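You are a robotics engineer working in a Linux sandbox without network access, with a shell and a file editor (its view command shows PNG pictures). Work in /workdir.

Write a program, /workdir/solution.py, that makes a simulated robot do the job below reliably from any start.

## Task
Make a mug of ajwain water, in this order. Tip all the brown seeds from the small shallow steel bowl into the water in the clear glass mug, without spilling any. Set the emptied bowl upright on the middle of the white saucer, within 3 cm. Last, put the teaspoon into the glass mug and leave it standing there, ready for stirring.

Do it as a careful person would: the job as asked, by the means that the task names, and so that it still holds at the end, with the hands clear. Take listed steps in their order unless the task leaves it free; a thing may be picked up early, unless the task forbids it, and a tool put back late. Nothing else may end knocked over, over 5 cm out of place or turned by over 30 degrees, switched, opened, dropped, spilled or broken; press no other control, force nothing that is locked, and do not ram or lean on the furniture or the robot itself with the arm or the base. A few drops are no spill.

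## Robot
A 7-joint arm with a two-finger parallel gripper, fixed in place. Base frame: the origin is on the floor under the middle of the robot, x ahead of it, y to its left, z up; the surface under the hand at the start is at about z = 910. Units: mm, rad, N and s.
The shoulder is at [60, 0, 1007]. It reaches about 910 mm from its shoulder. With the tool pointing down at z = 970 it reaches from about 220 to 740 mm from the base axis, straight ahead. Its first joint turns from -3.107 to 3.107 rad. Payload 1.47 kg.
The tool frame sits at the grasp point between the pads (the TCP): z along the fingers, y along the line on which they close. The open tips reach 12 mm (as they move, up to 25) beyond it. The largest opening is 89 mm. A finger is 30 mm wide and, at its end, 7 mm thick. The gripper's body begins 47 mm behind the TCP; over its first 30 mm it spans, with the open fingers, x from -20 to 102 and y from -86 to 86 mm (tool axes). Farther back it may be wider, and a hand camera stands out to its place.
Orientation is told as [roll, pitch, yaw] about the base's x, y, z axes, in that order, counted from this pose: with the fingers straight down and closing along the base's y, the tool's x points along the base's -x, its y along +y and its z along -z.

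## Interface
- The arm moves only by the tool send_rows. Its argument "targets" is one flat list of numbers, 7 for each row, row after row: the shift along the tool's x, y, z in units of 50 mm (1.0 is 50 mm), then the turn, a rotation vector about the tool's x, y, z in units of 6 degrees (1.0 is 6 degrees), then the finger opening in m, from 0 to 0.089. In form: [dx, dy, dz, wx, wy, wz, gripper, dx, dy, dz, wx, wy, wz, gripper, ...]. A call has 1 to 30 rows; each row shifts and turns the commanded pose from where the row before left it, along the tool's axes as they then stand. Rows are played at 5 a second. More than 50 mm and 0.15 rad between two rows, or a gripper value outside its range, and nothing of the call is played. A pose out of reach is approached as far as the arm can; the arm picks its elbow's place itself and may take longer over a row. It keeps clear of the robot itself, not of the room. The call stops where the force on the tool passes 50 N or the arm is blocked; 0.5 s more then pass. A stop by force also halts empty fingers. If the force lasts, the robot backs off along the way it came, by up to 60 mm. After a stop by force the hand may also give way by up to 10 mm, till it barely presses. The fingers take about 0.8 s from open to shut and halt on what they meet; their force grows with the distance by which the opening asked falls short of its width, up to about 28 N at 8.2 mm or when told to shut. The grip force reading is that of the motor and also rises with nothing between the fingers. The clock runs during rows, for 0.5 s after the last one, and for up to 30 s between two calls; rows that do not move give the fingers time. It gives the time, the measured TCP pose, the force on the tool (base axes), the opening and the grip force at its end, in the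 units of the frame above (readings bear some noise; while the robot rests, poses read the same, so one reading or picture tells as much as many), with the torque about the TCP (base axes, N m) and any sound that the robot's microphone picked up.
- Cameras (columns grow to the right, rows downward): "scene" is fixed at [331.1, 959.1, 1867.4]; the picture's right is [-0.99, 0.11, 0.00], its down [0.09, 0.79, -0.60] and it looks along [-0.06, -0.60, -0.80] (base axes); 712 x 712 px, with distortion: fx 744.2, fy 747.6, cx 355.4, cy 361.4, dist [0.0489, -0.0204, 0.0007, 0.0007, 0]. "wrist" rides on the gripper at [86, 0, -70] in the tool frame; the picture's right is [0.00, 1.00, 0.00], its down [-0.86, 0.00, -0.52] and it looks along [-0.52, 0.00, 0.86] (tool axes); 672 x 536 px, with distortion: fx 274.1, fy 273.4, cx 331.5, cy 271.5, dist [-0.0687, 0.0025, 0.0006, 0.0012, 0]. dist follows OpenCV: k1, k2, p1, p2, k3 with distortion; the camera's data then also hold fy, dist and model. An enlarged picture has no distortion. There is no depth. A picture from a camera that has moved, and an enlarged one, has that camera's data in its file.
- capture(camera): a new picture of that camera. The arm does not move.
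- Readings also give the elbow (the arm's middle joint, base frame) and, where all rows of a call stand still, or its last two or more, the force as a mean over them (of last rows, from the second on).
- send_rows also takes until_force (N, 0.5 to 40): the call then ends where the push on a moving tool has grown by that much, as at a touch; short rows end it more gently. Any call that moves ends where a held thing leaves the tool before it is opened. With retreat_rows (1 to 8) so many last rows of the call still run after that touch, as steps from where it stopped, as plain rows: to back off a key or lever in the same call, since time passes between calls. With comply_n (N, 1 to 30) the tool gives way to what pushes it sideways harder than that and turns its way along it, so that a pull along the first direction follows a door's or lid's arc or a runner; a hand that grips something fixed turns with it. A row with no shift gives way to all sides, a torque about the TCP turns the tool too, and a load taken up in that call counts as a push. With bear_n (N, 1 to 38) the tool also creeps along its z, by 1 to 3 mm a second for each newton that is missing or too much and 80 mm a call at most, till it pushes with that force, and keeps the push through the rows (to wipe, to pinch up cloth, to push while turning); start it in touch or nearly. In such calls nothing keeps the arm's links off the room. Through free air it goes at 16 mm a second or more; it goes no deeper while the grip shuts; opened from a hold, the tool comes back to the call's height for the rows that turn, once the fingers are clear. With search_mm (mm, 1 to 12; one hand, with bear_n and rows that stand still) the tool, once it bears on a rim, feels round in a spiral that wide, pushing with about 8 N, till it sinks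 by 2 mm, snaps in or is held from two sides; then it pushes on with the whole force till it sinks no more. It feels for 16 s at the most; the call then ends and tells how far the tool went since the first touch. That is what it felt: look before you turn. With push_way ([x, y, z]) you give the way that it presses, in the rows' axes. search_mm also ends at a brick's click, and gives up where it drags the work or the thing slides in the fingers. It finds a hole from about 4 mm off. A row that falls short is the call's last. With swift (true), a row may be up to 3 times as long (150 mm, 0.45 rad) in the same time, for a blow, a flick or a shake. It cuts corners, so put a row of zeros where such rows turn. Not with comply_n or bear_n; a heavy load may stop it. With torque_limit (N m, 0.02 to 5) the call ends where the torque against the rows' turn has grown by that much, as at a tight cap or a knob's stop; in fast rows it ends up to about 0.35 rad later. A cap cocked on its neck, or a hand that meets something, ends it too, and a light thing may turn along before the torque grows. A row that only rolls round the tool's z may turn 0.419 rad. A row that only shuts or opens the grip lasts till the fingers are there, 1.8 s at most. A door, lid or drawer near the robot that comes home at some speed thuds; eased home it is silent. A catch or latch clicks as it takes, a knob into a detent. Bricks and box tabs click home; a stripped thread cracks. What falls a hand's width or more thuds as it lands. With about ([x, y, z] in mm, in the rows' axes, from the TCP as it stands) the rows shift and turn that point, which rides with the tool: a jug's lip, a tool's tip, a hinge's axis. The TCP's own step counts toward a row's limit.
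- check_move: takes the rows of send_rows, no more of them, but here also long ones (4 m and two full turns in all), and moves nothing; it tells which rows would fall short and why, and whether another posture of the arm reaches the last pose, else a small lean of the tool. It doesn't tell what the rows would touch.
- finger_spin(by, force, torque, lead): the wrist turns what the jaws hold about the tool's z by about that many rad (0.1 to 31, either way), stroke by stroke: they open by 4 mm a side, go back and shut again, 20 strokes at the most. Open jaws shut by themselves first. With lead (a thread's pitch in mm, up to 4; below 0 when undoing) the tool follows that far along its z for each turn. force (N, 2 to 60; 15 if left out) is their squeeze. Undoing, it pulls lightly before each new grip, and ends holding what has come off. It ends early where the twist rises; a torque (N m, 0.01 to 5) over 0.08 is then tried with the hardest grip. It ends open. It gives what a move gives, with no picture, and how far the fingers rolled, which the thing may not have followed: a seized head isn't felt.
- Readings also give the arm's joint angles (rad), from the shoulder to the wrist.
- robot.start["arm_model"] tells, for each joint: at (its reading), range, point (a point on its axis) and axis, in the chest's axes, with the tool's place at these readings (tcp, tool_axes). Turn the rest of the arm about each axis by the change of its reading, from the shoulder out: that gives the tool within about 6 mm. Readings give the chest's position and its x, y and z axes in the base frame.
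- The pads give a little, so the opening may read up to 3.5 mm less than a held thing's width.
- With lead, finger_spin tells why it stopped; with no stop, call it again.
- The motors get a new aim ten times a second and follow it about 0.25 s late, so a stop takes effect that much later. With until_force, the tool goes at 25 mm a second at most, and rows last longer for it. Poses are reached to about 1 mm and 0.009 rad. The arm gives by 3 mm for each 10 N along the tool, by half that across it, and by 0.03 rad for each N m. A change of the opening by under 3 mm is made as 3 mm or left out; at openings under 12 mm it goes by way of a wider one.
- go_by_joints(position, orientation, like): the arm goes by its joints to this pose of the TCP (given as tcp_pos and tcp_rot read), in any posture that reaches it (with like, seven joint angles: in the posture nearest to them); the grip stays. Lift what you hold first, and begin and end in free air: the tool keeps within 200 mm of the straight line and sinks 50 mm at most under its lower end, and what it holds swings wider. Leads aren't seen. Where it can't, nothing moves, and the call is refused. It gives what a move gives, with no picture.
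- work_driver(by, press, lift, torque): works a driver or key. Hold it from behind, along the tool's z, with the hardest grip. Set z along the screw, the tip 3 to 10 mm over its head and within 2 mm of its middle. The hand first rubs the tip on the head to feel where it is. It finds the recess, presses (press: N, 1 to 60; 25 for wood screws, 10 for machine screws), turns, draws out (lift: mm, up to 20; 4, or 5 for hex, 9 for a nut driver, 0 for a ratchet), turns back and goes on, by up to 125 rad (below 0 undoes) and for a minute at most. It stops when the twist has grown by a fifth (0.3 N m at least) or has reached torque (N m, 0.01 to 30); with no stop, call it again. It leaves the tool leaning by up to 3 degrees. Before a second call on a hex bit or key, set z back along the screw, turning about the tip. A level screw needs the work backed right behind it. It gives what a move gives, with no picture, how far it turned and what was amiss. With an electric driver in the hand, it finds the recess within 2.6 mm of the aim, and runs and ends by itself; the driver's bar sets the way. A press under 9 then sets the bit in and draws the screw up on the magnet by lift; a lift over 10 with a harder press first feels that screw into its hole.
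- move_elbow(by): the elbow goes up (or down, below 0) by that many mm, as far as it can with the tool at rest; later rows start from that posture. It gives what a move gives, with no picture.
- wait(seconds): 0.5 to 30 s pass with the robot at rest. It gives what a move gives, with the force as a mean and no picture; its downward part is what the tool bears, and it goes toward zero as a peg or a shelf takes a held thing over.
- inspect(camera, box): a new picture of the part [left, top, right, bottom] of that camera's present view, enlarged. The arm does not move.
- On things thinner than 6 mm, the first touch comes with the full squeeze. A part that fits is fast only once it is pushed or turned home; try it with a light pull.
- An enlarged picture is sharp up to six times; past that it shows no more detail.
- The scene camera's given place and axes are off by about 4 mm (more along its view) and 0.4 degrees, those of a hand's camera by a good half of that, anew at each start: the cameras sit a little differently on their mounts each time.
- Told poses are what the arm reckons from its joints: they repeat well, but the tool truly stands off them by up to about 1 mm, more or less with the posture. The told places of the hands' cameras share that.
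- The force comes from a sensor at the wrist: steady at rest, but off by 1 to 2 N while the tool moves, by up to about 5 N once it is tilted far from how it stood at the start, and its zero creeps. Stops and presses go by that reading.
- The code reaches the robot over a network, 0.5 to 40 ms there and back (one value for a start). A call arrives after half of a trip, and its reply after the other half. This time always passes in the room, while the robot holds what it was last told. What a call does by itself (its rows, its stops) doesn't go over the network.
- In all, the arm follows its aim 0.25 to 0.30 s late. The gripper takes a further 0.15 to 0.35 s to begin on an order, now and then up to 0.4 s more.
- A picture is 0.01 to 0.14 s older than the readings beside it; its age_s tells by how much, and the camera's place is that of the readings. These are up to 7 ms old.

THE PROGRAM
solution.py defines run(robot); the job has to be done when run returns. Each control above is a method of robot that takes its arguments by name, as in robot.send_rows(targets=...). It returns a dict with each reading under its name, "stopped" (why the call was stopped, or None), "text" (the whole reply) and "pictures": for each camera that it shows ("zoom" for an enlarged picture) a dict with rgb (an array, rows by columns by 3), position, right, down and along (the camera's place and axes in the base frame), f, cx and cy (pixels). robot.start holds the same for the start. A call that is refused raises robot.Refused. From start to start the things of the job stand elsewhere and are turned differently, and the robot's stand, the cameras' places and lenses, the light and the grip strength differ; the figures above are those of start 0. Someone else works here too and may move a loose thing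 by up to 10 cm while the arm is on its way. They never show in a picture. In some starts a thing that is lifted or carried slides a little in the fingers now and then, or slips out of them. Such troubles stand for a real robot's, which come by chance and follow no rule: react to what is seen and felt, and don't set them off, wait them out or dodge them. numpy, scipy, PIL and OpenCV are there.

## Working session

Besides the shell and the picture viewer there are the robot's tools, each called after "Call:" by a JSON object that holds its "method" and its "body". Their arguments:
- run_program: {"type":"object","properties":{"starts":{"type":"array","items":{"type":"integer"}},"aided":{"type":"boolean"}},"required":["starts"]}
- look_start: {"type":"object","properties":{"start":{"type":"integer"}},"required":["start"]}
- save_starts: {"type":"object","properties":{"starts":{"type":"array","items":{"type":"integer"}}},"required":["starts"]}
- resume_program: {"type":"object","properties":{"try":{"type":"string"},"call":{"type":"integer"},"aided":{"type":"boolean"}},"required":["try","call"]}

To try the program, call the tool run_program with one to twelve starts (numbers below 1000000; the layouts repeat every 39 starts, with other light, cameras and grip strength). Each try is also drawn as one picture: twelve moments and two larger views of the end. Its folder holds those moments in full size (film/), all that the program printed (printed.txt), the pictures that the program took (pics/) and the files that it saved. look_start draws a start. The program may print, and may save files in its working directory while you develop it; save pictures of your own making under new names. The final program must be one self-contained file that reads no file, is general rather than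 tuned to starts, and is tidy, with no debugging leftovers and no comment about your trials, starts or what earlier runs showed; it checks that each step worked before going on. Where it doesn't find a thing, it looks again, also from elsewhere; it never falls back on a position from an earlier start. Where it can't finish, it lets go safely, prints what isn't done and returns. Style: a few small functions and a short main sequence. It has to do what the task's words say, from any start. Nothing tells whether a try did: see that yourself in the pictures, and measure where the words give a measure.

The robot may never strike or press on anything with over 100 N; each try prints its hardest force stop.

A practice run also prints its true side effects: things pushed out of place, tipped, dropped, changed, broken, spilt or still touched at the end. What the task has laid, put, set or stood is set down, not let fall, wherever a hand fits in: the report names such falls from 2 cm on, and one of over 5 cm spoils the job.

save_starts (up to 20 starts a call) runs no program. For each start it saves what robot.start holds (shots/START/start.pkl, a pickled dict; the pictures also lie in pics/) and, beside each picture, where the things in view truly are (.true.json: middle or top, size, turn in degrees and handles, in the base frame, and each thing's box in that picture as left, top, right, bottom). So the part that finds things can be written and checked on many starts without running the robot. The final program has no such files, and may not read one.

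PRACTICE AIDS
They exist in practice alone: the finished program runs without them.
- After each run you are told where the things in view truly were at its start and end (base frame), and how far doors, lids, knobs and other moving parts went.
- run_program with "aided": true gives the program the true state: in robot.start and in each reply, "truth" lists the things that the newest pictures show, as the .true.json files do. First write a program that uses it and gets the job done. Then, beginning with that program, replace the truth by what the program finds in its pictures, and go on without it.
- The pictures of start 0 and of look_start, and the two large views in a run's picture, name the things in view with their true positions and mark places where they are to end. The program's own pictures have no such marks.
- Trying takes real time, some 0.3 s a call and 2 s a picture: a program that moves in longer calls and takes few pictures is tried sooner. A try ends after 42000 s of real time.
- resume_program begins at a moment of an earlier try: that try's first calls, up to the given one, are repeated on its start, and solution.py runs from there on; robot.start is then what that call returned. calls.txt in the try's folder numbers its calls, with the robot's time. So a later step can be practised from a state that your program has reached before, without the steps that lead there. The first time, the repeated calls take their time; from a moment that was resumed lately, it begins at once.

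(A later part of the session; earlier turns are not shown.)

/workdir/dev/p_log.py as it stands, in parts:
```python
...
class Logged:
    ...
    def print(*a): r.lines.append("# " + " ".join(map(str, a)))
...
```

Call:
{"method": "run_program", "body": {"starts": [2081,2083,2053,2054,2055,2056,2057,2058,2098,2063,2067,2060]}}

```text
start 2081: the program ran to its end; ended at 240 s after 146 calls; force stops 0; side effects: none; picture: runs/046_start2081/film.png
truly, at the start (base frame, mm): seed bowl middle [655.0, 393.0, 929.0], turned -155.0 degrees; glass mug middle [399.0, 388.0, 955.0], turned -149.0 degrees; saucer middle [186.0, 474.0, 920.0], turned -104.0 degrees; teaspoon middle [670.0, 215.0, 918.0], turned -28.0 degrees; glass mug top [412.0, 396.0, 919.0], turned -149.0 degrees
truly, at the end (base frame, mm): seed bowl middle [188.0, 473.0, 936.0], turned -95.0 degrees; glass mug middle [399.0, 388.0, 955.0], turned -149.0 degrees; saucer middle [186.0, 474.0, 920.0], turned -104.0 degrees; teaspoon middle [399.0, 404.0, 978.0], turned -35.0 degrees; glass mug top [412.0, 396.0, 919.0], turned -149.0 degrees
truly, parts that move: kettle switch turns from 0 (shut) to 14 (open) degrees: 0 at the start, 0 to 0 on the way, 0 at the end; grinder dial turns from 0 (shut) to 144 (open) degrees: 0 at the start, 0 to 0 on the way, 0 at the end; kitchen scale tare button slides from 0 (shut) to 2 (open) mm: -0 at the start, -0 to -0 on the way, -0 at the end; left counter cupboard door turns from 0 (shut) to 108 (open) degrees: 0 at the start, 0 to 0 on the way, 0 at the end; narrow unit drawer slides from 0 (shut) to 475 (open) mm: 0 at the start, 0 to 0 on the way, 0 at the end; kettle lid turns from 0 (shut) to 82 (open) degrees: -0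 at the start, -0 to -0 on the way, -0 at the end
Trouble while trying to stand the spoon in the mug: it slipped out of the fingers.
The ajwain water is ready for stirring.

start 2083: the program ran to its end; ended at 234 s after 136 calls; force stops 0; side effects: none; picture: runs/046_start2083/film.png
truly, at the start (base frame, mm): seed bowl middle [711.0, 403.0, 929.0], turned -151.0 degrees; glass mug middle [507.0, 637.0, 955.0], turned -136.0 degrees; saucer middle [280.0, 595.0, 920.0], turned -134.0 degrees; teaspoon middle [557.0, 317.0, 918.0], turned 163.0 degrees; glass mug top [518.0, 647.0, 919.0], turned -136.0 degrees
truly, at the end (base frame, mm): seed bowl middle [283.0, 592.0, 936.0], turned -123.0 degrees; glass mug middle [507.0, 637.0, 955.0], turned -136.0 degrees; saucer middle [280.0, 595.0, 920.0], turned -134.0 degrees; teaspoon middle [529.0, 658.0, 978.0], turned -143.0 degrees; glass mug top [518.0, 647.0, 919.0], turned -136.0 degrees
truly, parts that move: kettle switch turns from 0 (shut) to 14 (open) degrees: 0 at the start, 0 to 0 on the way, 0 at the end; kettle lid turns from 0 (shut) to 82 (open) degrees: -0 at the start, -0 to -0 on the way, -0 at the end; grinder dial turns from 0 (shut) to 144 (open) degrees: 0 at the start, 0 to 0 on the way, 0 at the end; kitchen scale tare button slides from 0 (shut) to 2 (open) mm: -0 at the start, -0 to -0 on the way, -0 at the end
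Trouble while trying to see that the spoon stands there: there is no free way to the mug.
The ajwain water is ready for stirring.

start 2053: the program ran to its end; ended at 163 s after 100 calls; force stops 0; side effects: none; picture: runs/046_start2053/film.png
truly, at the start (base frame, mm): seed bowl middle [600.0, 424.0, 929.0], turned 148.0 degrees; glass mug middle [391.0, 381.0, 955.0], turned -157.0 degrees; saucer middle [148.0, 571.0, 920.0], turned 101.0 degrees; teaspoon middle [690.0, 150.0, 918.0], turned 83.0 degrees
truly, at the end (base frame, mm): seed bowl middle [153.0, 573.0, 936.0], turned -92.0 degrees; glass mug middle [391.0, 381.0, 955.0], turned -157.0 degrees; saucer middle [148.0, 571.0, 920.0], turned 101.0 degrees; teaspoon middle [402.0, 401.0, 978.0], turned -81.0 degrees; glass mug top [405.0, 387.0, 919.0], turned -157.0 degrees
truly, parts that move: kettle switch turns from 0 (shut) to 14 (open) degrees: 0 at the start, 0 to 0 on the way, 0 at the end; kettle lid turns from 0 (shut) to 82 (open) degrees: -0 at the start, -0 to -0 on the way, -0 at the end; grinder dial turns from 0 (shut) to 144 (open) degrees: 0 at the start, 0 to 0 on the way, 0 at the end; induction plate heat dial turns from 210 (shut) to 0 (open) degrees: 210 at the start, 210 to 210 on the way, 210 at the end
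The ajwain water is ready for stirring.

start 2054: the program ran to its end; ended at 255 s after 161 calls; force stops 0; side effects: none; picture: runs/046_start2054/film.png
truly, at the start (base frame, mm): seed bowl middle [363.0, 336.0, 929.0], turned 166.0 degrees; glass mug middle [303.0, 588.0, 955.0], turned -32.0 degrees; saucer middle [10.0, 569.0, 920.0], turned -140.0 degrees; teaspoon middle [624.0, 77.0, 918.0], turned 45.0 degrees; glass mug top [290.0, 596.0, 919.0], turned -32.0 degrees
truly, at the end (base frame, mm): seed bowl middle [8.0, 564.0, 936.0], turned 124.0 degrees; glass mug middle [303.0, 588.0, 955.0], turned -32.0 degrees; saucer middle [10.0, 569.0, 920.0], turned -140.0 degrees; teaspoon middle [300.0, 607.0, 978.0], turned -134.0 degrees; glass mug top [290.0, 596.0, 919.0], turned -32.0 degrees; steel tumbler middle [155.0, 721.0, 957.0], turned -45.0 degrees
truly, parts that move: kettle switch turns from 0 (shut) to 14 (open) degrees: 0 at the start, 0 to 0 on the way, 0 at the end; grinder dial turns from 0 (shut) to 144 (open) degrees: 0 at the start, 0 to 0 on the way, 0 at the end; grinder rotor turns from 0 (shut) to 360 (open) degrees: 0 at the start, 0 to 0 on the way, 0 at the end; kitchen scale tare button slides from 0 (shut) to 2 (open) mm: -0 at the start, -0 to -0 on the way, -0 at the end; kettle lid turns from 0 (shut) to 82 (open) degrees: -0 at the start, -0 to -0 on the way, -0 at the end; induction plate heat dial turns from 210 (shut) to 0 (open) degrees: 210 at the start, 210 to 210 on the way, 210 at the end
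Trouble while trying to stand the spoon in the mug: it slipped out of the fingers.
The ajwain water is ready for stirring.

start 2055: the program ran to its end; ended at 160 s after 99 calls; force stops 0; side effects: none; picture: runs/046_start2055/film.png
truly, at the start (base frame, mm): seed bowl middle [618.0, 282.0, 929.0], turned 157.0 degrees; glass mug middle [510.0, 432.0, 955.0], turned 25.0 degrees; saucer middle [314.0, 352.0, 920.0], turned -92.0 degrees; teaspoon middle [399.0, 108.0, 918.0], turned -54.0 degrees; steel tumbler middle [226.0, 651.0, 957.0], turned -45.0 degrees
truly, at the end (base frame, mm): seed bowl middle [313.0, 352.0, 936.0], turned -167.0 degrees; glass mug middle [510.0, 432.0, 955.0], turned 25.0 degrees; saucer middle [314.0, 352.0, 920.0], turned -92.0 degrees; teaspoon middle [497.0, 441.0, 978.0], turned -88.0 degrees; glass mug top [496.0, 426.0, 919.0], turned 25.0 degrees; kettle switch middle [524.0, 598.0, 948.0], turned to 0.0 degrees (shut 0.0, open 14.0); steel tumbler middle [226.0, 651.0, 957.0], turned -45.0 degrees; kettle lid middle [565.0, 687.0, 1105.0], turned to -0.0 degrees (shut 0.0, open 82.0); grinder dial middle [368.0, 695.0, 982.0], turned to 0.0 degrees (shut 0.0, open 144.0); grinder jar lid middle [397.0, 776.0, 1172.0], turned 160.0 degrees
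truly, parts that move: kettle switch turns from 0 (shut) to 14 (open) degrees: 0 at the start, 0 to 0 on the way, 0 at the end; kettle lid turns from 0 (shut) to 82 (open) degrees: -0 at the start, -0 to -0 on the way, -0 at the end; grinder dial turns from 0 (shut) to 144 (open) degrees: 0 at the start, 0 to 0 on the way, 0 at the end; right counter cupboard door turns from 0 (shut) to 108 (open) degrees: 0 at the start, 0 to 0 on the way, 0 at the end
The ajwain water is ready for stirring.

start 2056: the program ran to its end; ended at 152 s after 98 calls; force stops 0; side effects: none; picture: runs/046_start2056/film.png
truly, at the start (base frame, mm): seed bowl middle [577.0, 417.0, 929.0], turned 3.0 degrees; glass mug middle [455.0, 298.0, 955.0], turned -73.0 degrees; saucer middle [338.0, 434.0, 920.0], turned 68.0 degrees; teaspoon middle [547.0, 82.0, 918.0], turned 147.0 degrees
truly, at the end (base frame, mm): seed bowl middle [335.0, 434.0, 936.0], turned 68.0 degrees; glass mug middle [455.0, 298.0, 955.0], turned -73.0 degrees; saucer middle [338.0, 434.0, 920.0], turned 68.0 degrees; teaspoon middle [463.0, 319.0, 978.0], turned -157.0 degrees
truly, parts that move: kettle switch turns from 0 (shut) to 14 (open) degrees: 0 at the start, 0 to 0 on the way, 0 at the end; kettle lid turns from 0 (shut) to 82 (open) degrees: -0 at the start, -0 to -0 on the way, -0 at the end; grinder dial turns from 0 (shut) to 144 (open) degrees: 0 at the start, 0 to 0 on the way, 0 at the end; kitchen scale tare button slides from 0 (shut) to 2 (open) mm: -0 at the start, -0 to -0 on the way, -0 at the end; narrow unit drawer slides from 0 (shut) to 475 (open) mm: 0 at the start, 0 to 0 on the way, 0 at the end; right counter cupboard door turns from 0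 (shut) to 108 (open) degrees: 0 at the start, 0 to 0 on the way, 0 at the end
The ajwain water is ready for stirring.

start 2057: the program ran to its end; ended at 159 s after 98 calls; force stops 0; side effects: none; picture: runs/046_start2057/film.png
truly, at the start (base frame, mm): seed bowl middle [496.0, 294.0, 929.0], turned -19.0 degrees; glass mug middle [425.0, 480.0, 955.0], turned -56.0 degrees; saucer middle [159.0, 450.0, 920.0], turned 15.0 degrees; teaspoon middle [627.0, 344.0, 918.0], turned 102.0 degrees; glass mug top [417.0, 492.0, 919.0], turned -56.0 degrees
truly, at the end (base frame, mm): seed bowl middle [154.0, 450.0, 936.0], turned 27.0 degrees; glass mug middle [425.0, 480.0, 955.0], turned -56.0 degrees; saucer middle [159.0, 450.0, 920.0], turned 15.0 degrees; teaspoon middle [432.0, 492.0, 978.0], turned -179.0 degrees; glass mug top [417.0, 492.0, 919.0], turned -56.0 degrees
truly, parts that move: kettle switch turns from 0 (shut) to 14 (open) degrees: 0 at the start, 0 to 0 on the way, 0 at the end; grinder dial turns from 0 (shut) to 144 (open) degrees: 0 at the start, 0 to 0 on the way, 0 at the end; kitchen scale tare button slides from 0 (shut) to 2 (open) mm: -0 at the start, -0 to -0 on the way, -0 at the end; kettle lid turns from 0 (shut) to 82 (open) degrees: -0 at the start, -0 to -0 on the way, -0 at the end
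The ajwain water is ready for stirring.

start 2058: the program ran to its end; ended at 249 s after 148 calls; force stops 0; side effects: none; picture: runs/046_start2058/film.png
truly, at the start (base frame, mm): seed bowl middle [502.0, -32.0, 929.0], turned -173.0 degrees; glass mug middle [674.0, 108.0, 955.0], turned -105.0 degrees; saucer middle [585.0, 356.0, 920.0], turned -174.0 degrees; teaspoon middle [440.0, -250.0, 918.0], turned -30.0 degrees
truly, at the end (base frame, mm): seed bowl middle [584.0, 357.0, 936.0], turned -82.0 degrees; glass mug middle [674.0, 108.0, 955.0], turned -105.0 degrees; saucer middle [585.0, 356.0, 920.0], turned -174.0 degrees; teaspoon middle [687.0, 135.0, 978.0], turned -130.0 degrees
truly, parts that move: kettle switch turns from 0 (shut) to 14 (open) degrees: 0 at the start, 0 to 0 on the way, 0 at the end; grinder dial turns from 0 (shut) to 144 (open) degrees: 0 at the start, 0 to 0 on the way, 0 at the end; kitchen scale tare button slides from 0 (shut) to 2 (open) mm: -0 at the start, -0 to -0 on the way, -0 at the end; right counter cupboard door turns from 0 (shut) to 108 (open) degrees: 0 at the start, 0 to 0 on the way, 0 at the end; kettle lid turns from 0 (shut) to 82 (open) degrees: -0 at the start, -0 to -0 on the way, -0 at the end
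Trouble while trying to stand the spoon in the mug: it slipped out of the fingers.
The ajwain water is ready for stirring.

start 2098: the program ran to its end; ended at 179 s after 100 calls; force stops 0; side effects: none; picture: runs/046_start2098/film.png
truly, at the start (base frame, mm): seed bowl middle [185.0, -338.0, 929.0], turned -167.0 degrees; glass mug middle [517.0, -405.0, 955.0], turned 70.0 degrees; saucer middle [557.0, -27.0, 920.0], turned 146.0 degrees; teaspoon middle [202.0, -540.0, 918.0], turned -45.0 degrees; glass mug top [512.0, -419.0, 919.0], turned 70.0 degrees
truly, at the end (base frame, mm): seed bowl middle [556.0, -25.0, 936.0], turned 29.0 degrees; glass mug middle [517.0, -405.0, 955.0], turned 70.0 degrees; saucer middle [557.0, -27.0, 920.0], turned 146.0 degrees; teaspoon middle [526.0, -415.0, 978.0], turned -165.0 degrees; glass mug top [512.0, -419.0, 919.0], turned 70.0 degrees; steel tumbler middle [686.0, -191.0, 957.0], turned -135.0 degrees; grinder dial middle [731.0, -333.0, 982.0], turned to 0.0 degrees (shut 0.0, open 144.0)
truly, parts that move: grinder dial turns from 0 (shut) to 144 (open) degrees: 0 at the start, 0 to 0 on the way, 0 at the end; kitchen scale tare button slides from 0 (shut) to 2 (open) mm: -0 at the start, -0 to -0 on the way, -0 at the end; kettle switch turns from 0 (shut) to 14 (open) degrees: 0 at the start, 0 to 0 on the way, 0 at the end; kettle lid turns from 0 (shut) to 82 (open) degrees: -0 at the start, -0 to -0 on the way, -0 at the end
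The ajwain water is ready for stirring.

start 2063: the program ran to its end; ended at 170 s after 104 calls; force stops 0; side effects: none; picture: runs/046_start2063/film.png
truly, at the start (base frame, mm): seed bowl middle [268.0, 421.0, 929.0], turned 46.0 degrees; glass mug middle [370.0, 352.0, 955.0], turned 27.0 degrees; saucer middle [104.0, 572.0, 920.0], turned 162.0 degrees; teaspoon middle [584.0, 375.0, 918.0], turned -61.0 degrees
truly, at the end (base frame, mm): seed bowl middle [104.0, 570.0, 936.0], turned 16.0 degrees; glass mug middle [370.0, 352.0, 955.0], turned 27.0 degrees; saucer middle [104.0, 572.0, 920.0], turned 162.0 degrees; teaspoon middle [346.0, 356.0, 978.0], turned -47.0 degrees; glass mug top [356.0, 345.0, 919.0], turned 27.0 degrees
truly, parts that move: kettle switch turns from 0 (shut) to 14 (open) degrees: 0 at the start, 0 to 0 on the way, 0 at the end; grinder dial turns from 0 (shut) to 144 (open) degrees: 0 at the start, 0 to 0 on the way, 0 at the end; kitchen scale tare button slides from 0 (shut) to 2 (open) mm: -0 at the start, -0 to -0 on the way, -0 at the end; kettle lid turns from 0 (shut) to 82 (open) degrees: -0 at the start, -0 to -0 on the way, -0 at the end
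Trouble while trying to stand the spoon in the mug: the arm fell short of its aim.
The ajwain water is ready for stirring.

start 2067: the program ran to its end; ended at 259 s after 148 calls; force stops 0; side effects: none; picture: runs/046_start2067/film.png
truly, at the start (base frame, mm): seed bowl middle [455.0, 294.0, 929.0], turned 157.0 degrees; glass mug middle [265.0, 366.0, 955.0], turned 163.0 degrees; saucer middle [145.0, 677.0, 920.0], turned -132.0 degrees; teaspoon middle [617.0, 48.0, 918.0], turned -163.0 degrees
truly, at the end (base frame, mm): seed bowl middle [143.0, 674.0, 936.0], turned 158.0 degrees; glass mug middle [264.0, 366.0, 955.0], turned 163.0 degrees; saucer middle [145.0, 677.0, 920.0], turned -132.0 degrees; teaspoon middle [264.0, 362.0, 978.0], turned -4.0 degrees; glass mug top [278.0, 361.0, 919.0], turned 163.0 degrees
truly, parts that move: kitchen scale tare button slides from 0 (shut) to 2 (open) mm: -0 at the start, -0 to -0 on the way, -0 at the end; grinder dial turns from 0 (shut) to 144 (open) degrees: 0 at the start, 0 to 0 on the way, 0 at the end; kettle switch turns from 0 (shut) to 14 (open) degrees: 0 at the start, 0 to 0 on the way, 0 at the end; narrow unit drawer slides from 0 (shut) to 475 (open) mm: 0 at the start, 0 to 0 on the way, 0 at the end; induction plate heat dial turns from 210 (shut) to 0 (open) degrees: 210 at the start, 210 to 210 on the way, 210 at the end
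Trouble while trying to stand the spoon in the mug: the spoon is not between the fingers.
The ajwain water is ready for stirring.

start 2060: the program ran to its end; ended at 317 s after 193 calls; force stops 0; side effects: none; picture: runs/046_start2060/film.png
truly, at the start (base frame, mm): seed bowl middle [355.0, 467.0, 929.0], turned 16.0 degrees; glass mug middle [250.0, 377.0, 955.0], turned 148.0 degrees; saucer middle [-5.0, 581.0, 920.0], turned 17.0 degrees; teaspoon middle [320.0, 219.0, 918.0], turned 85.0 degrees; glass mug top [263.0, 369.0, 919.0], turned 148.0 degrees
truly, at the end (base frame, mm): seed bowl middle [-3.0, 581.0, 936.0], turned 74.0 degrees; glass mug middle [250.0, 377.0, 955.0], turned 148.0 degrees; saucer middle [-5.0, 581.0, 920.0], turned 17.0 degrees; teaspoon middle [254.0, 381.0, 978.0], turned -50.0 degrees; glass mug top [263.0, 369.0, 919.0], turned 148.0 degrees
truly, parts that move: kettle switch turns from 0 (shut) to 14 (open) degrees: 0 at the start, 0 to 0 on the way, 0 at the end; kettle lid turns from 0 (shut) to 82 (open) degrees: -0 at the start, -0 to -0 on the way, -0 at the end; grinder dial turns from 0 (shut) to 144 (open) degrees: 0 at the start, 0 to 0 on the way, 0 at the end; top drawer slides from 0 (shut) to 475 (open) mm: 0 at the start, 0 to 0 on the way, 0 at the end; right counter cupboard door turns from 0 (shut) to 108 (open) degrees: 0 at the start, 0 to 0 on the way, 0 at the end
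Trouble while trying to stand the spoon in the mug: it slipped out of the fingers.
Trouble while trying to stand the spoon in the mug: it slipped out of the fingers.
The ajwain water is ready for stirring.
```

```bash
cd /workdir && cmp solution.py dev/final_v5.py && echo same && ls -d runs/046_* && ls runs/046_start2067 runs/046_start2067/film && cat runs/046_start2067/printed.txt && python3 -c "
from PIL import Image, ImageDraw
ss=[2081,2083,2053,2054,2055,2056,2057,2058,2098,2063,2067,2060]
im0=Image.open('runs/046_start2081/film.png'); print(im0.size)
W=Image.new('RGB',(480*4,400*3))
for i,s in enumerate(ss):
    im=Image.open(f'runs/046_start{s}/film.png').convert('RGB').crop((720,600,1200,1000))
    ImageDraw.Draw(im).text((5,5),str(s),fill=(255,0,0))
    W.paste(im,((i%4)*480,(i//4)*400))
W.save('/tmp/ends046.png')
"
```

```text
same
runs/046_start2053
runs/046_start2054
runs/046_start2055
runs/046_start2056
runs/046_start2057
runs/046_start2058
runs/046_start2060
runs/046_start2063
runs/046_start2067
runs/046_start2081
runs/046_start2083
runs/046_start2098
runs/046_start2067:
calls.txt
film
film.png
pics
printed.txt
solution.py

runs/046_start2067/film:
00_0s.png
01_20s.png
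02_34s.png
03_71s.png
04_82s.png
05_101s.png
06_115s.png
07_136s.png
08_154s.png
09_184s.png
10_225s.png
11_259s.png
Trouble while trying to stand the spoon in the mug: the spoon is not between the fingers.
The ajwain water is ready for stirring.
(1280, 1000)
```

View /tmp/ends046.png

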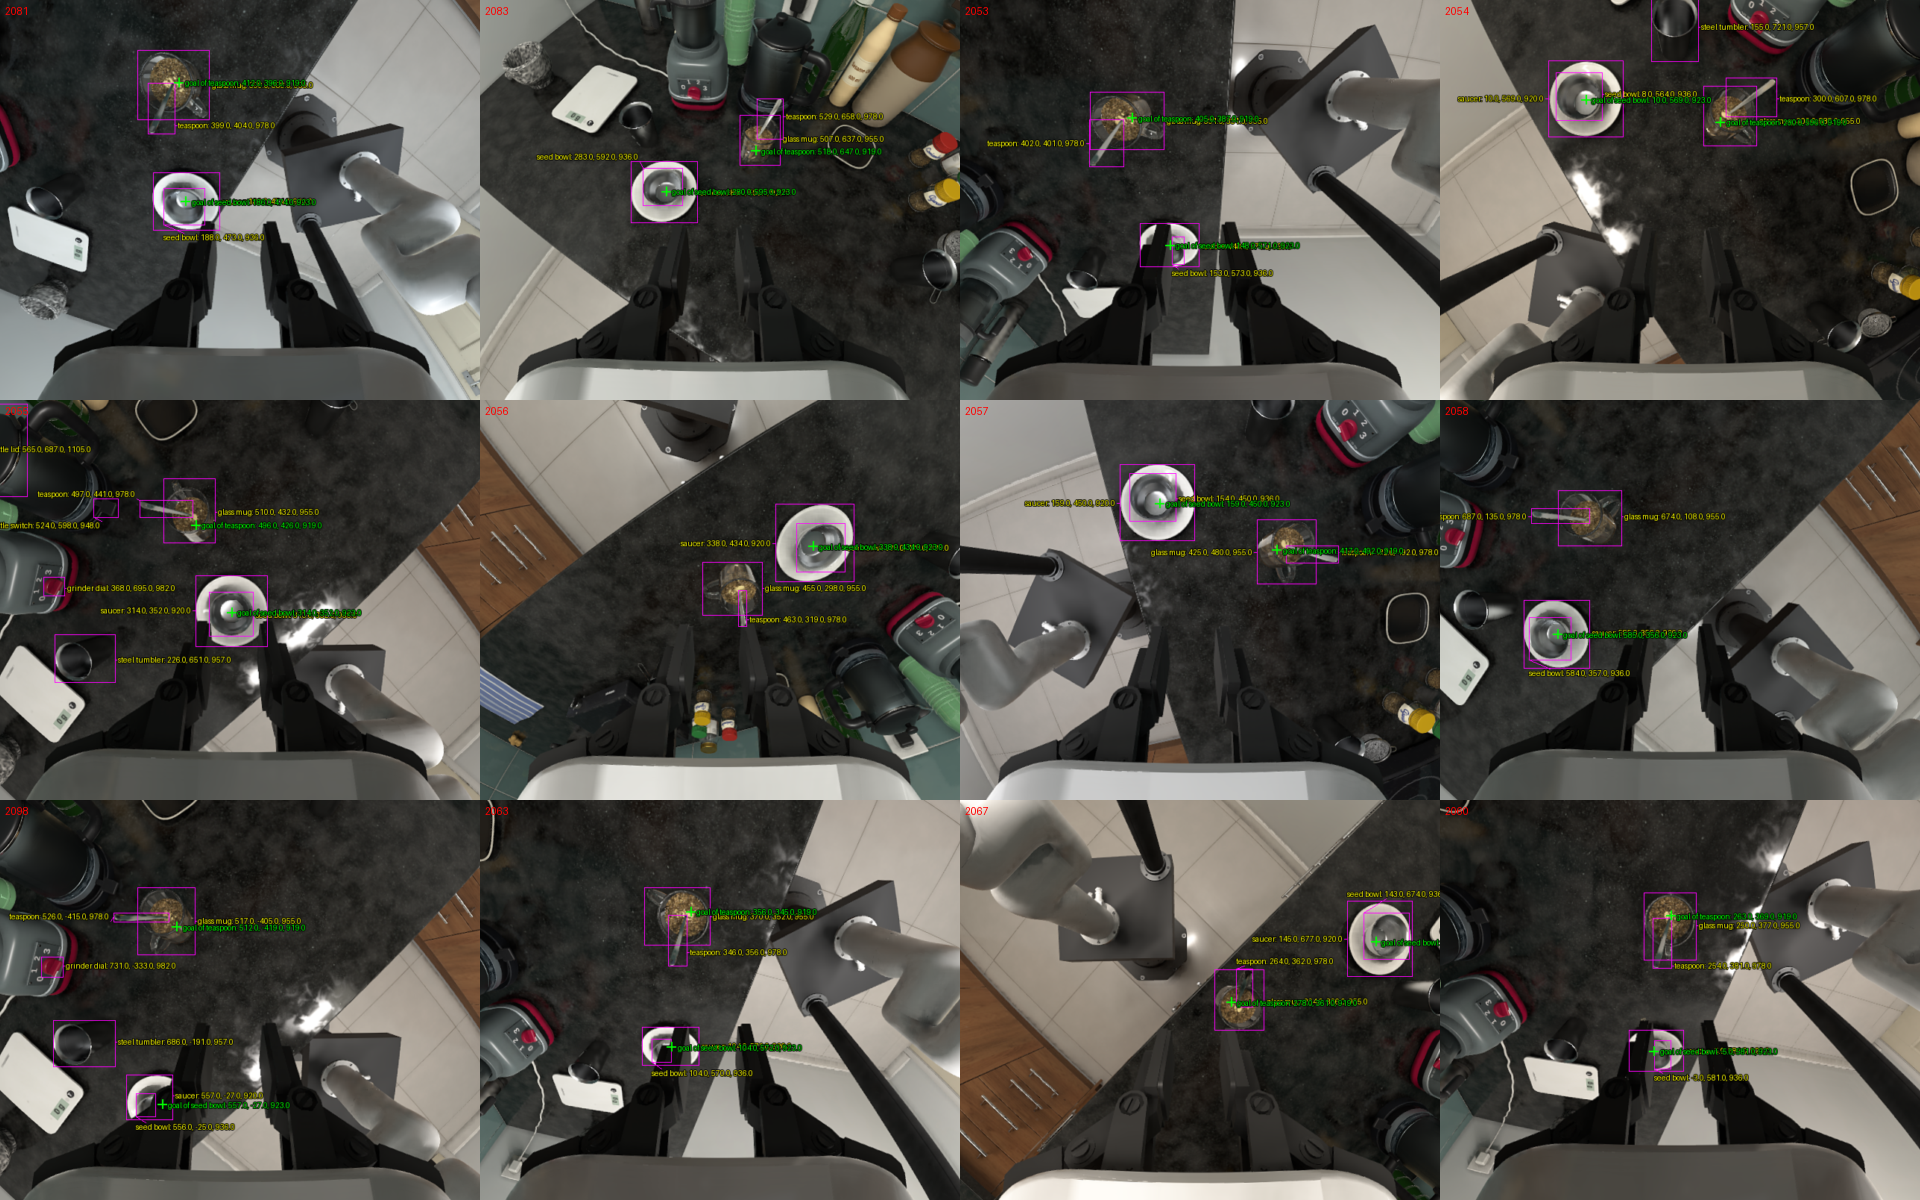

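```bash
cd /workdir && cat runs/046_start2067/calls.txt | cut -c1-160 | sed -n 1,140p; ls runs/046_start2067/pics | grep png
```

```text
1 1.4 s send_rows
2 4.2 s go_by_joints
3 7.1 s send_rows
4 7.1 s capture
5 9.3 s send_rows
6 9.3 s capture
7 11.4 s send_rows
8 11.4 s capture
9 13.6 s send_rows
10 13.6 s capture
11 15.7 s send_rows
12 15.7 s capture
13 17.9 s send_rows
14 17.9 s capture
15 20.1 s send_rows
16 20.1 s capture
17 22.0 s send_rows
18 22.0 s capture
19 24.0 s send_rows
20 24.0 s capture
21 25.9 s send_rows
22 25.9 s capture
23 27.9 s send_rows
24 27.9 s capture
25 29.8 s send_rows
26 29.8 s capture
27 33.6 s send_rows
28 33.6 s capture
29 36.9 s send_rows
30 37.0 s capture
31 39.1 s send_rows
32 65.4 s check_move
33 70.9 s send_rows
34 70.9 s capture
35 71.0 s check_move
36 72.3 s send_rows
37 72.3 s capture
38 72.3 s check_move
39 74.9 s send_rows
40 76.6 s send_rows
41 78.7 s send_rows
42 78.7 s capture
43 79.6 s check_move
44 82.5 s send_rows
45 82.5 s capture
46 82.6 s check_move
47 83.5 s send_rows
48 83.5 s capture
49 83.7 s check_move
50 90.2 s send_rows
51 91.3 s send_rows
52 92.8 s send_rows
53 95.6 s send_rows
54 95.6 s capture
55 96.2 s check_move
56 101.1 s send_rows
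57 101.1 s capture
58 101.2 s check_move
59 102.6 s send_rows
60 102.6 s capture
61 102.7 s check_move
62 103.8 s send_rows
63 106.8 s send_rows
64 108.5 s send_rows
65 110.0 s send_rows
66 111.4 s send_rows
67 111.4 s capture
68 111.4 s capture
69 114.9 s check_move
70 121.4 s send_rows
71 127.9 s send_rows
72 130.3 s send_rows
73 130.3 s capture
74 130.3 s check_move
75 131.8 s send_rows
76 131.8 s capture
77 131.9 s check_move
78 133.8 s send_rows
79 133.8 s capture
80 135.6 s send_rows
81 137.0 s send_rows
82 138.6 s send_rows
83 142.0 s send_rows
84 145.1 s send_rows
85 149.1 s go_by_joints
86 151.4 s send_rows
87 151.4 s capture
88 153.6 s send_rows
89 153.6 s capture
90 155.9 s send_rows
91 155.9 s capture
92 158.1 s send_rows
93 158.1 s capture
94 160.2 s send_rows
95 160.2 s capture
96 162.4 s send_rows
97 162.4 s capture
98 164.5 s send_rows
99 164.5 s capture
100 166.5 s send_rows
101 166.5 s capture
102 168.4 s send_rows
103 168.4 s capture
104 170.4 s send_rows
105 170.4 s capture
106 172.3 s send_rows
107 172.3 s capture
108 174.3 s send_rows
109 174.3 s capture
110 178.0 s send_rows
111 178.1 s capture
112 181.4 s send_rows
113 181.4 s capture
114 183.5 s send_rows
115 213.4 s check_move
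116 217.5 s send_rows
117 217.5 s capture
118 217.6 s check_move
119 219.1 s send_rows
120 219.1 s capture
121 219.1 s check_move
122 220.9 s send_rows
123 220.9 s capture
124 222.9 s send_rows
125 224.9 s send_rows
126 227.0 s send_rows
127 227.5 s check_move
128 234.0 s send_rows
129 235.3 s send_rows
130 235.4 s capture
131 235.4 s check_move
132 236.3 s send_rows
133 236.3 s capture
134 236.4 s check_move
135 238.3 s send_rows
136 243.6 s send_rows
137 245.3 s send_rows
138 246.7 s send_rows
139 248.0 s send_rows
140 249.7 s send_rows
000_scene.png
000_wrist.png
005_wrist.png
007_wrist.png
009_wrist.png
012_wrist.png
014_wrist.png
016_wrist.png
019_wrist.png
021_wrist.png
023_wrist.png
026_wrist.png
028_wrist.png
030_wrist.png
033_wrist.png
035_wrist.png
042_wrist.png
045_wrist.png
051_wrist.png
055_wrist.png
058_wrist.png
066_wrist.png
070_wrist.png
073_wrist.png
081_wrist.png
082_wrist.png
090_wrist.png
093_wrist.png
096_wrist.png
106_wrist.png
109_wrist.png
111_wrist.png
113_wrist.png
115_wrist.png
118_wrist.png
120_wrist.png
122_wrist.png
124_wrist.png
126_wrist.png
129_wrist.png
131_wrist.png
133_wrist.png
135_wrist.png
141_wrist.png
144_wrist.png
147_wrist.png
155_wrist.png
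158_wrist.png
170_wrist.png
173_wrist.png
```

View /workdir/runs/046_start2067/film.png

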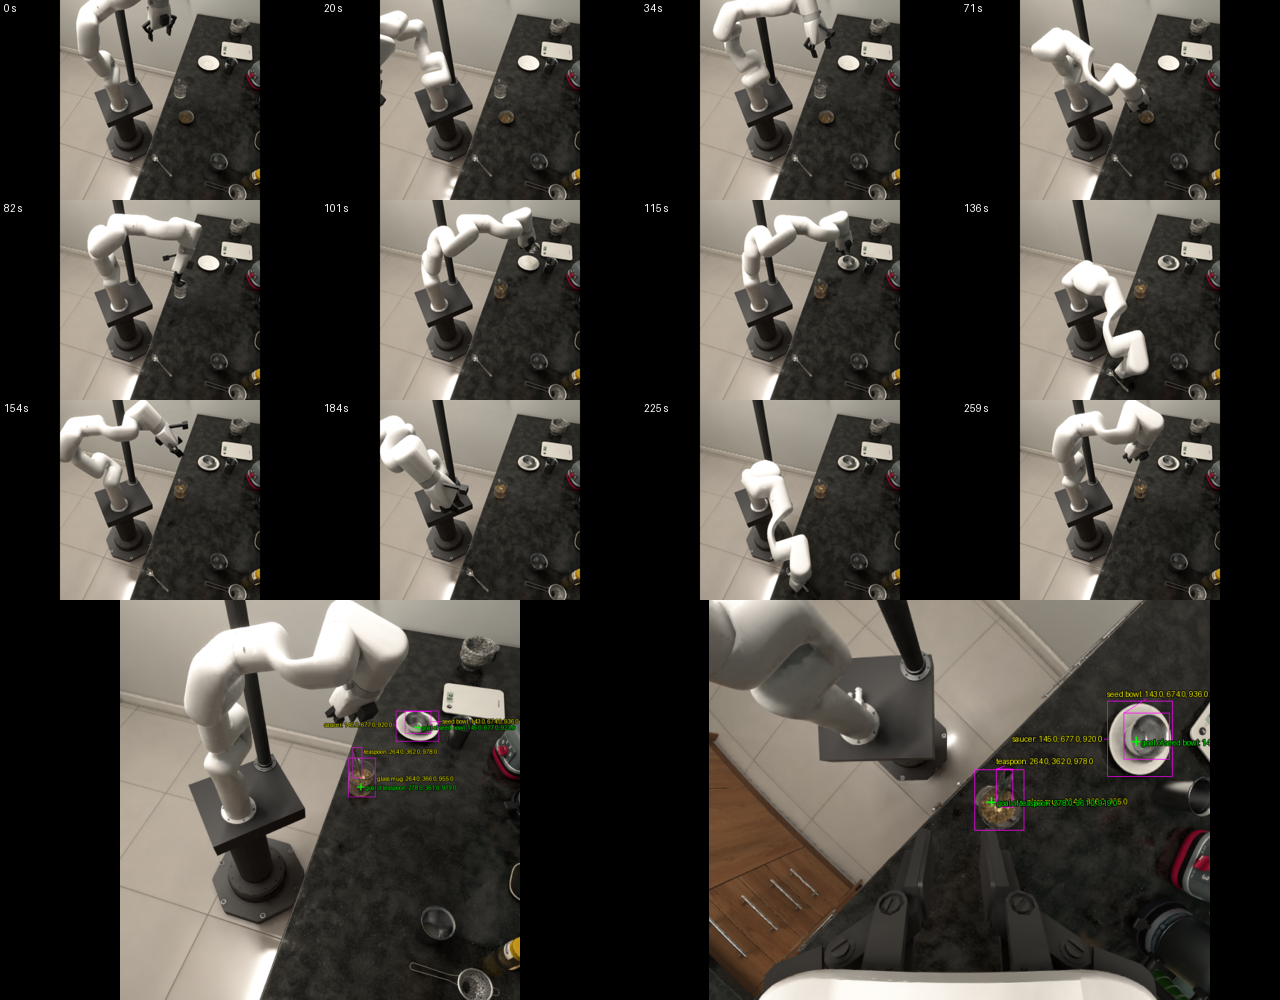

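```bash
cd /workdir && python3 -c "
from PIL import Image, ImageDraw
ns=['090','093','096','141','144','147']
W=Image.new('RGB',(672*3,536*2))
for i,n in enumerate(ns):
    im=Image.open(f'runs/046_start2067/pics/{n}_wrist.png').convert('RGB')
    ImageDraw.Draw(im).text((5,5),n,fill=(255,0,0))
    W.paste(im,((i%3)*672,(i//3)*536))
W.save('/tmp/s2067.png')
"; python3 -m py_compile solution.py && echo compiles; grep -nE "open\(|truth|pickle|imwrite|\.save\(" solution.py; cmp solution.py runs/046_start2067/solution.py && echo same_as_run
```

```text
compiles
same_as_run
```

View /tmp/s2067.png

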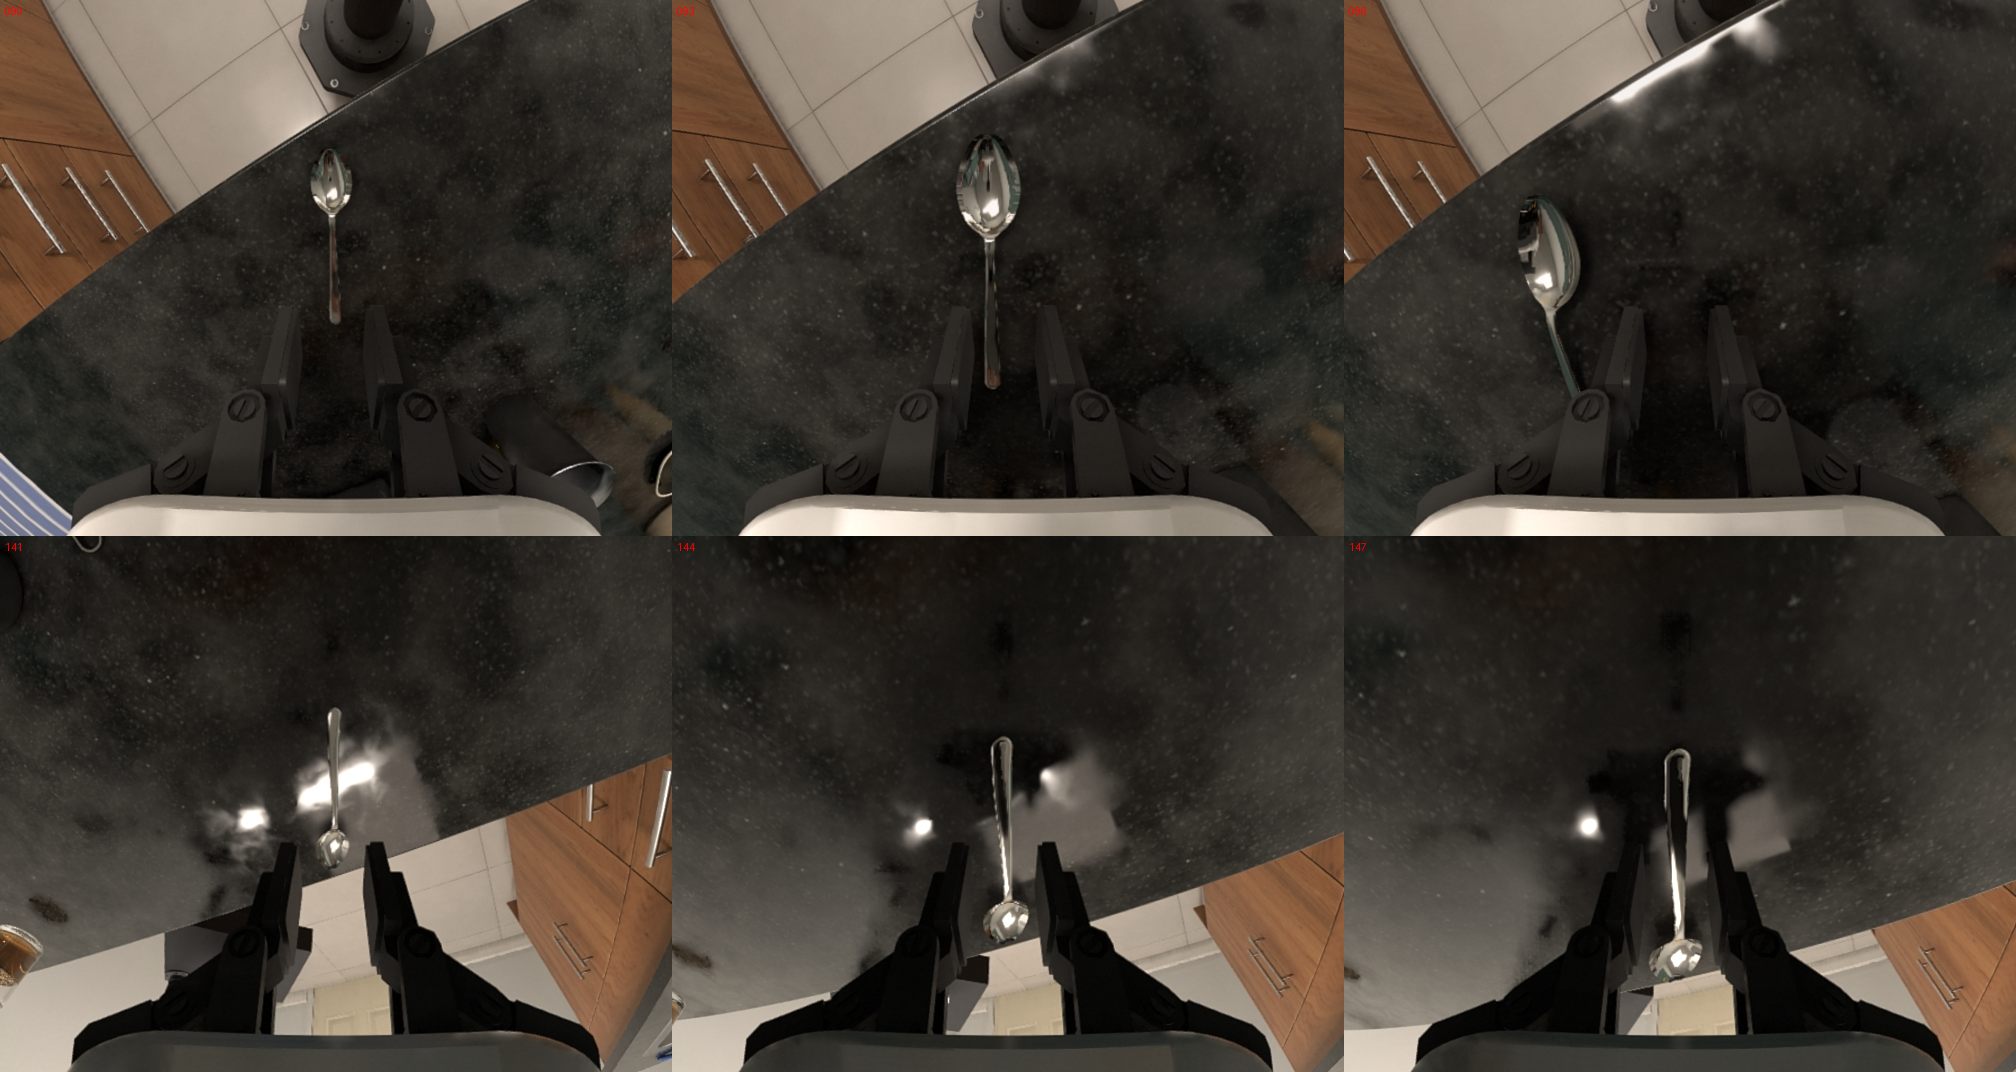

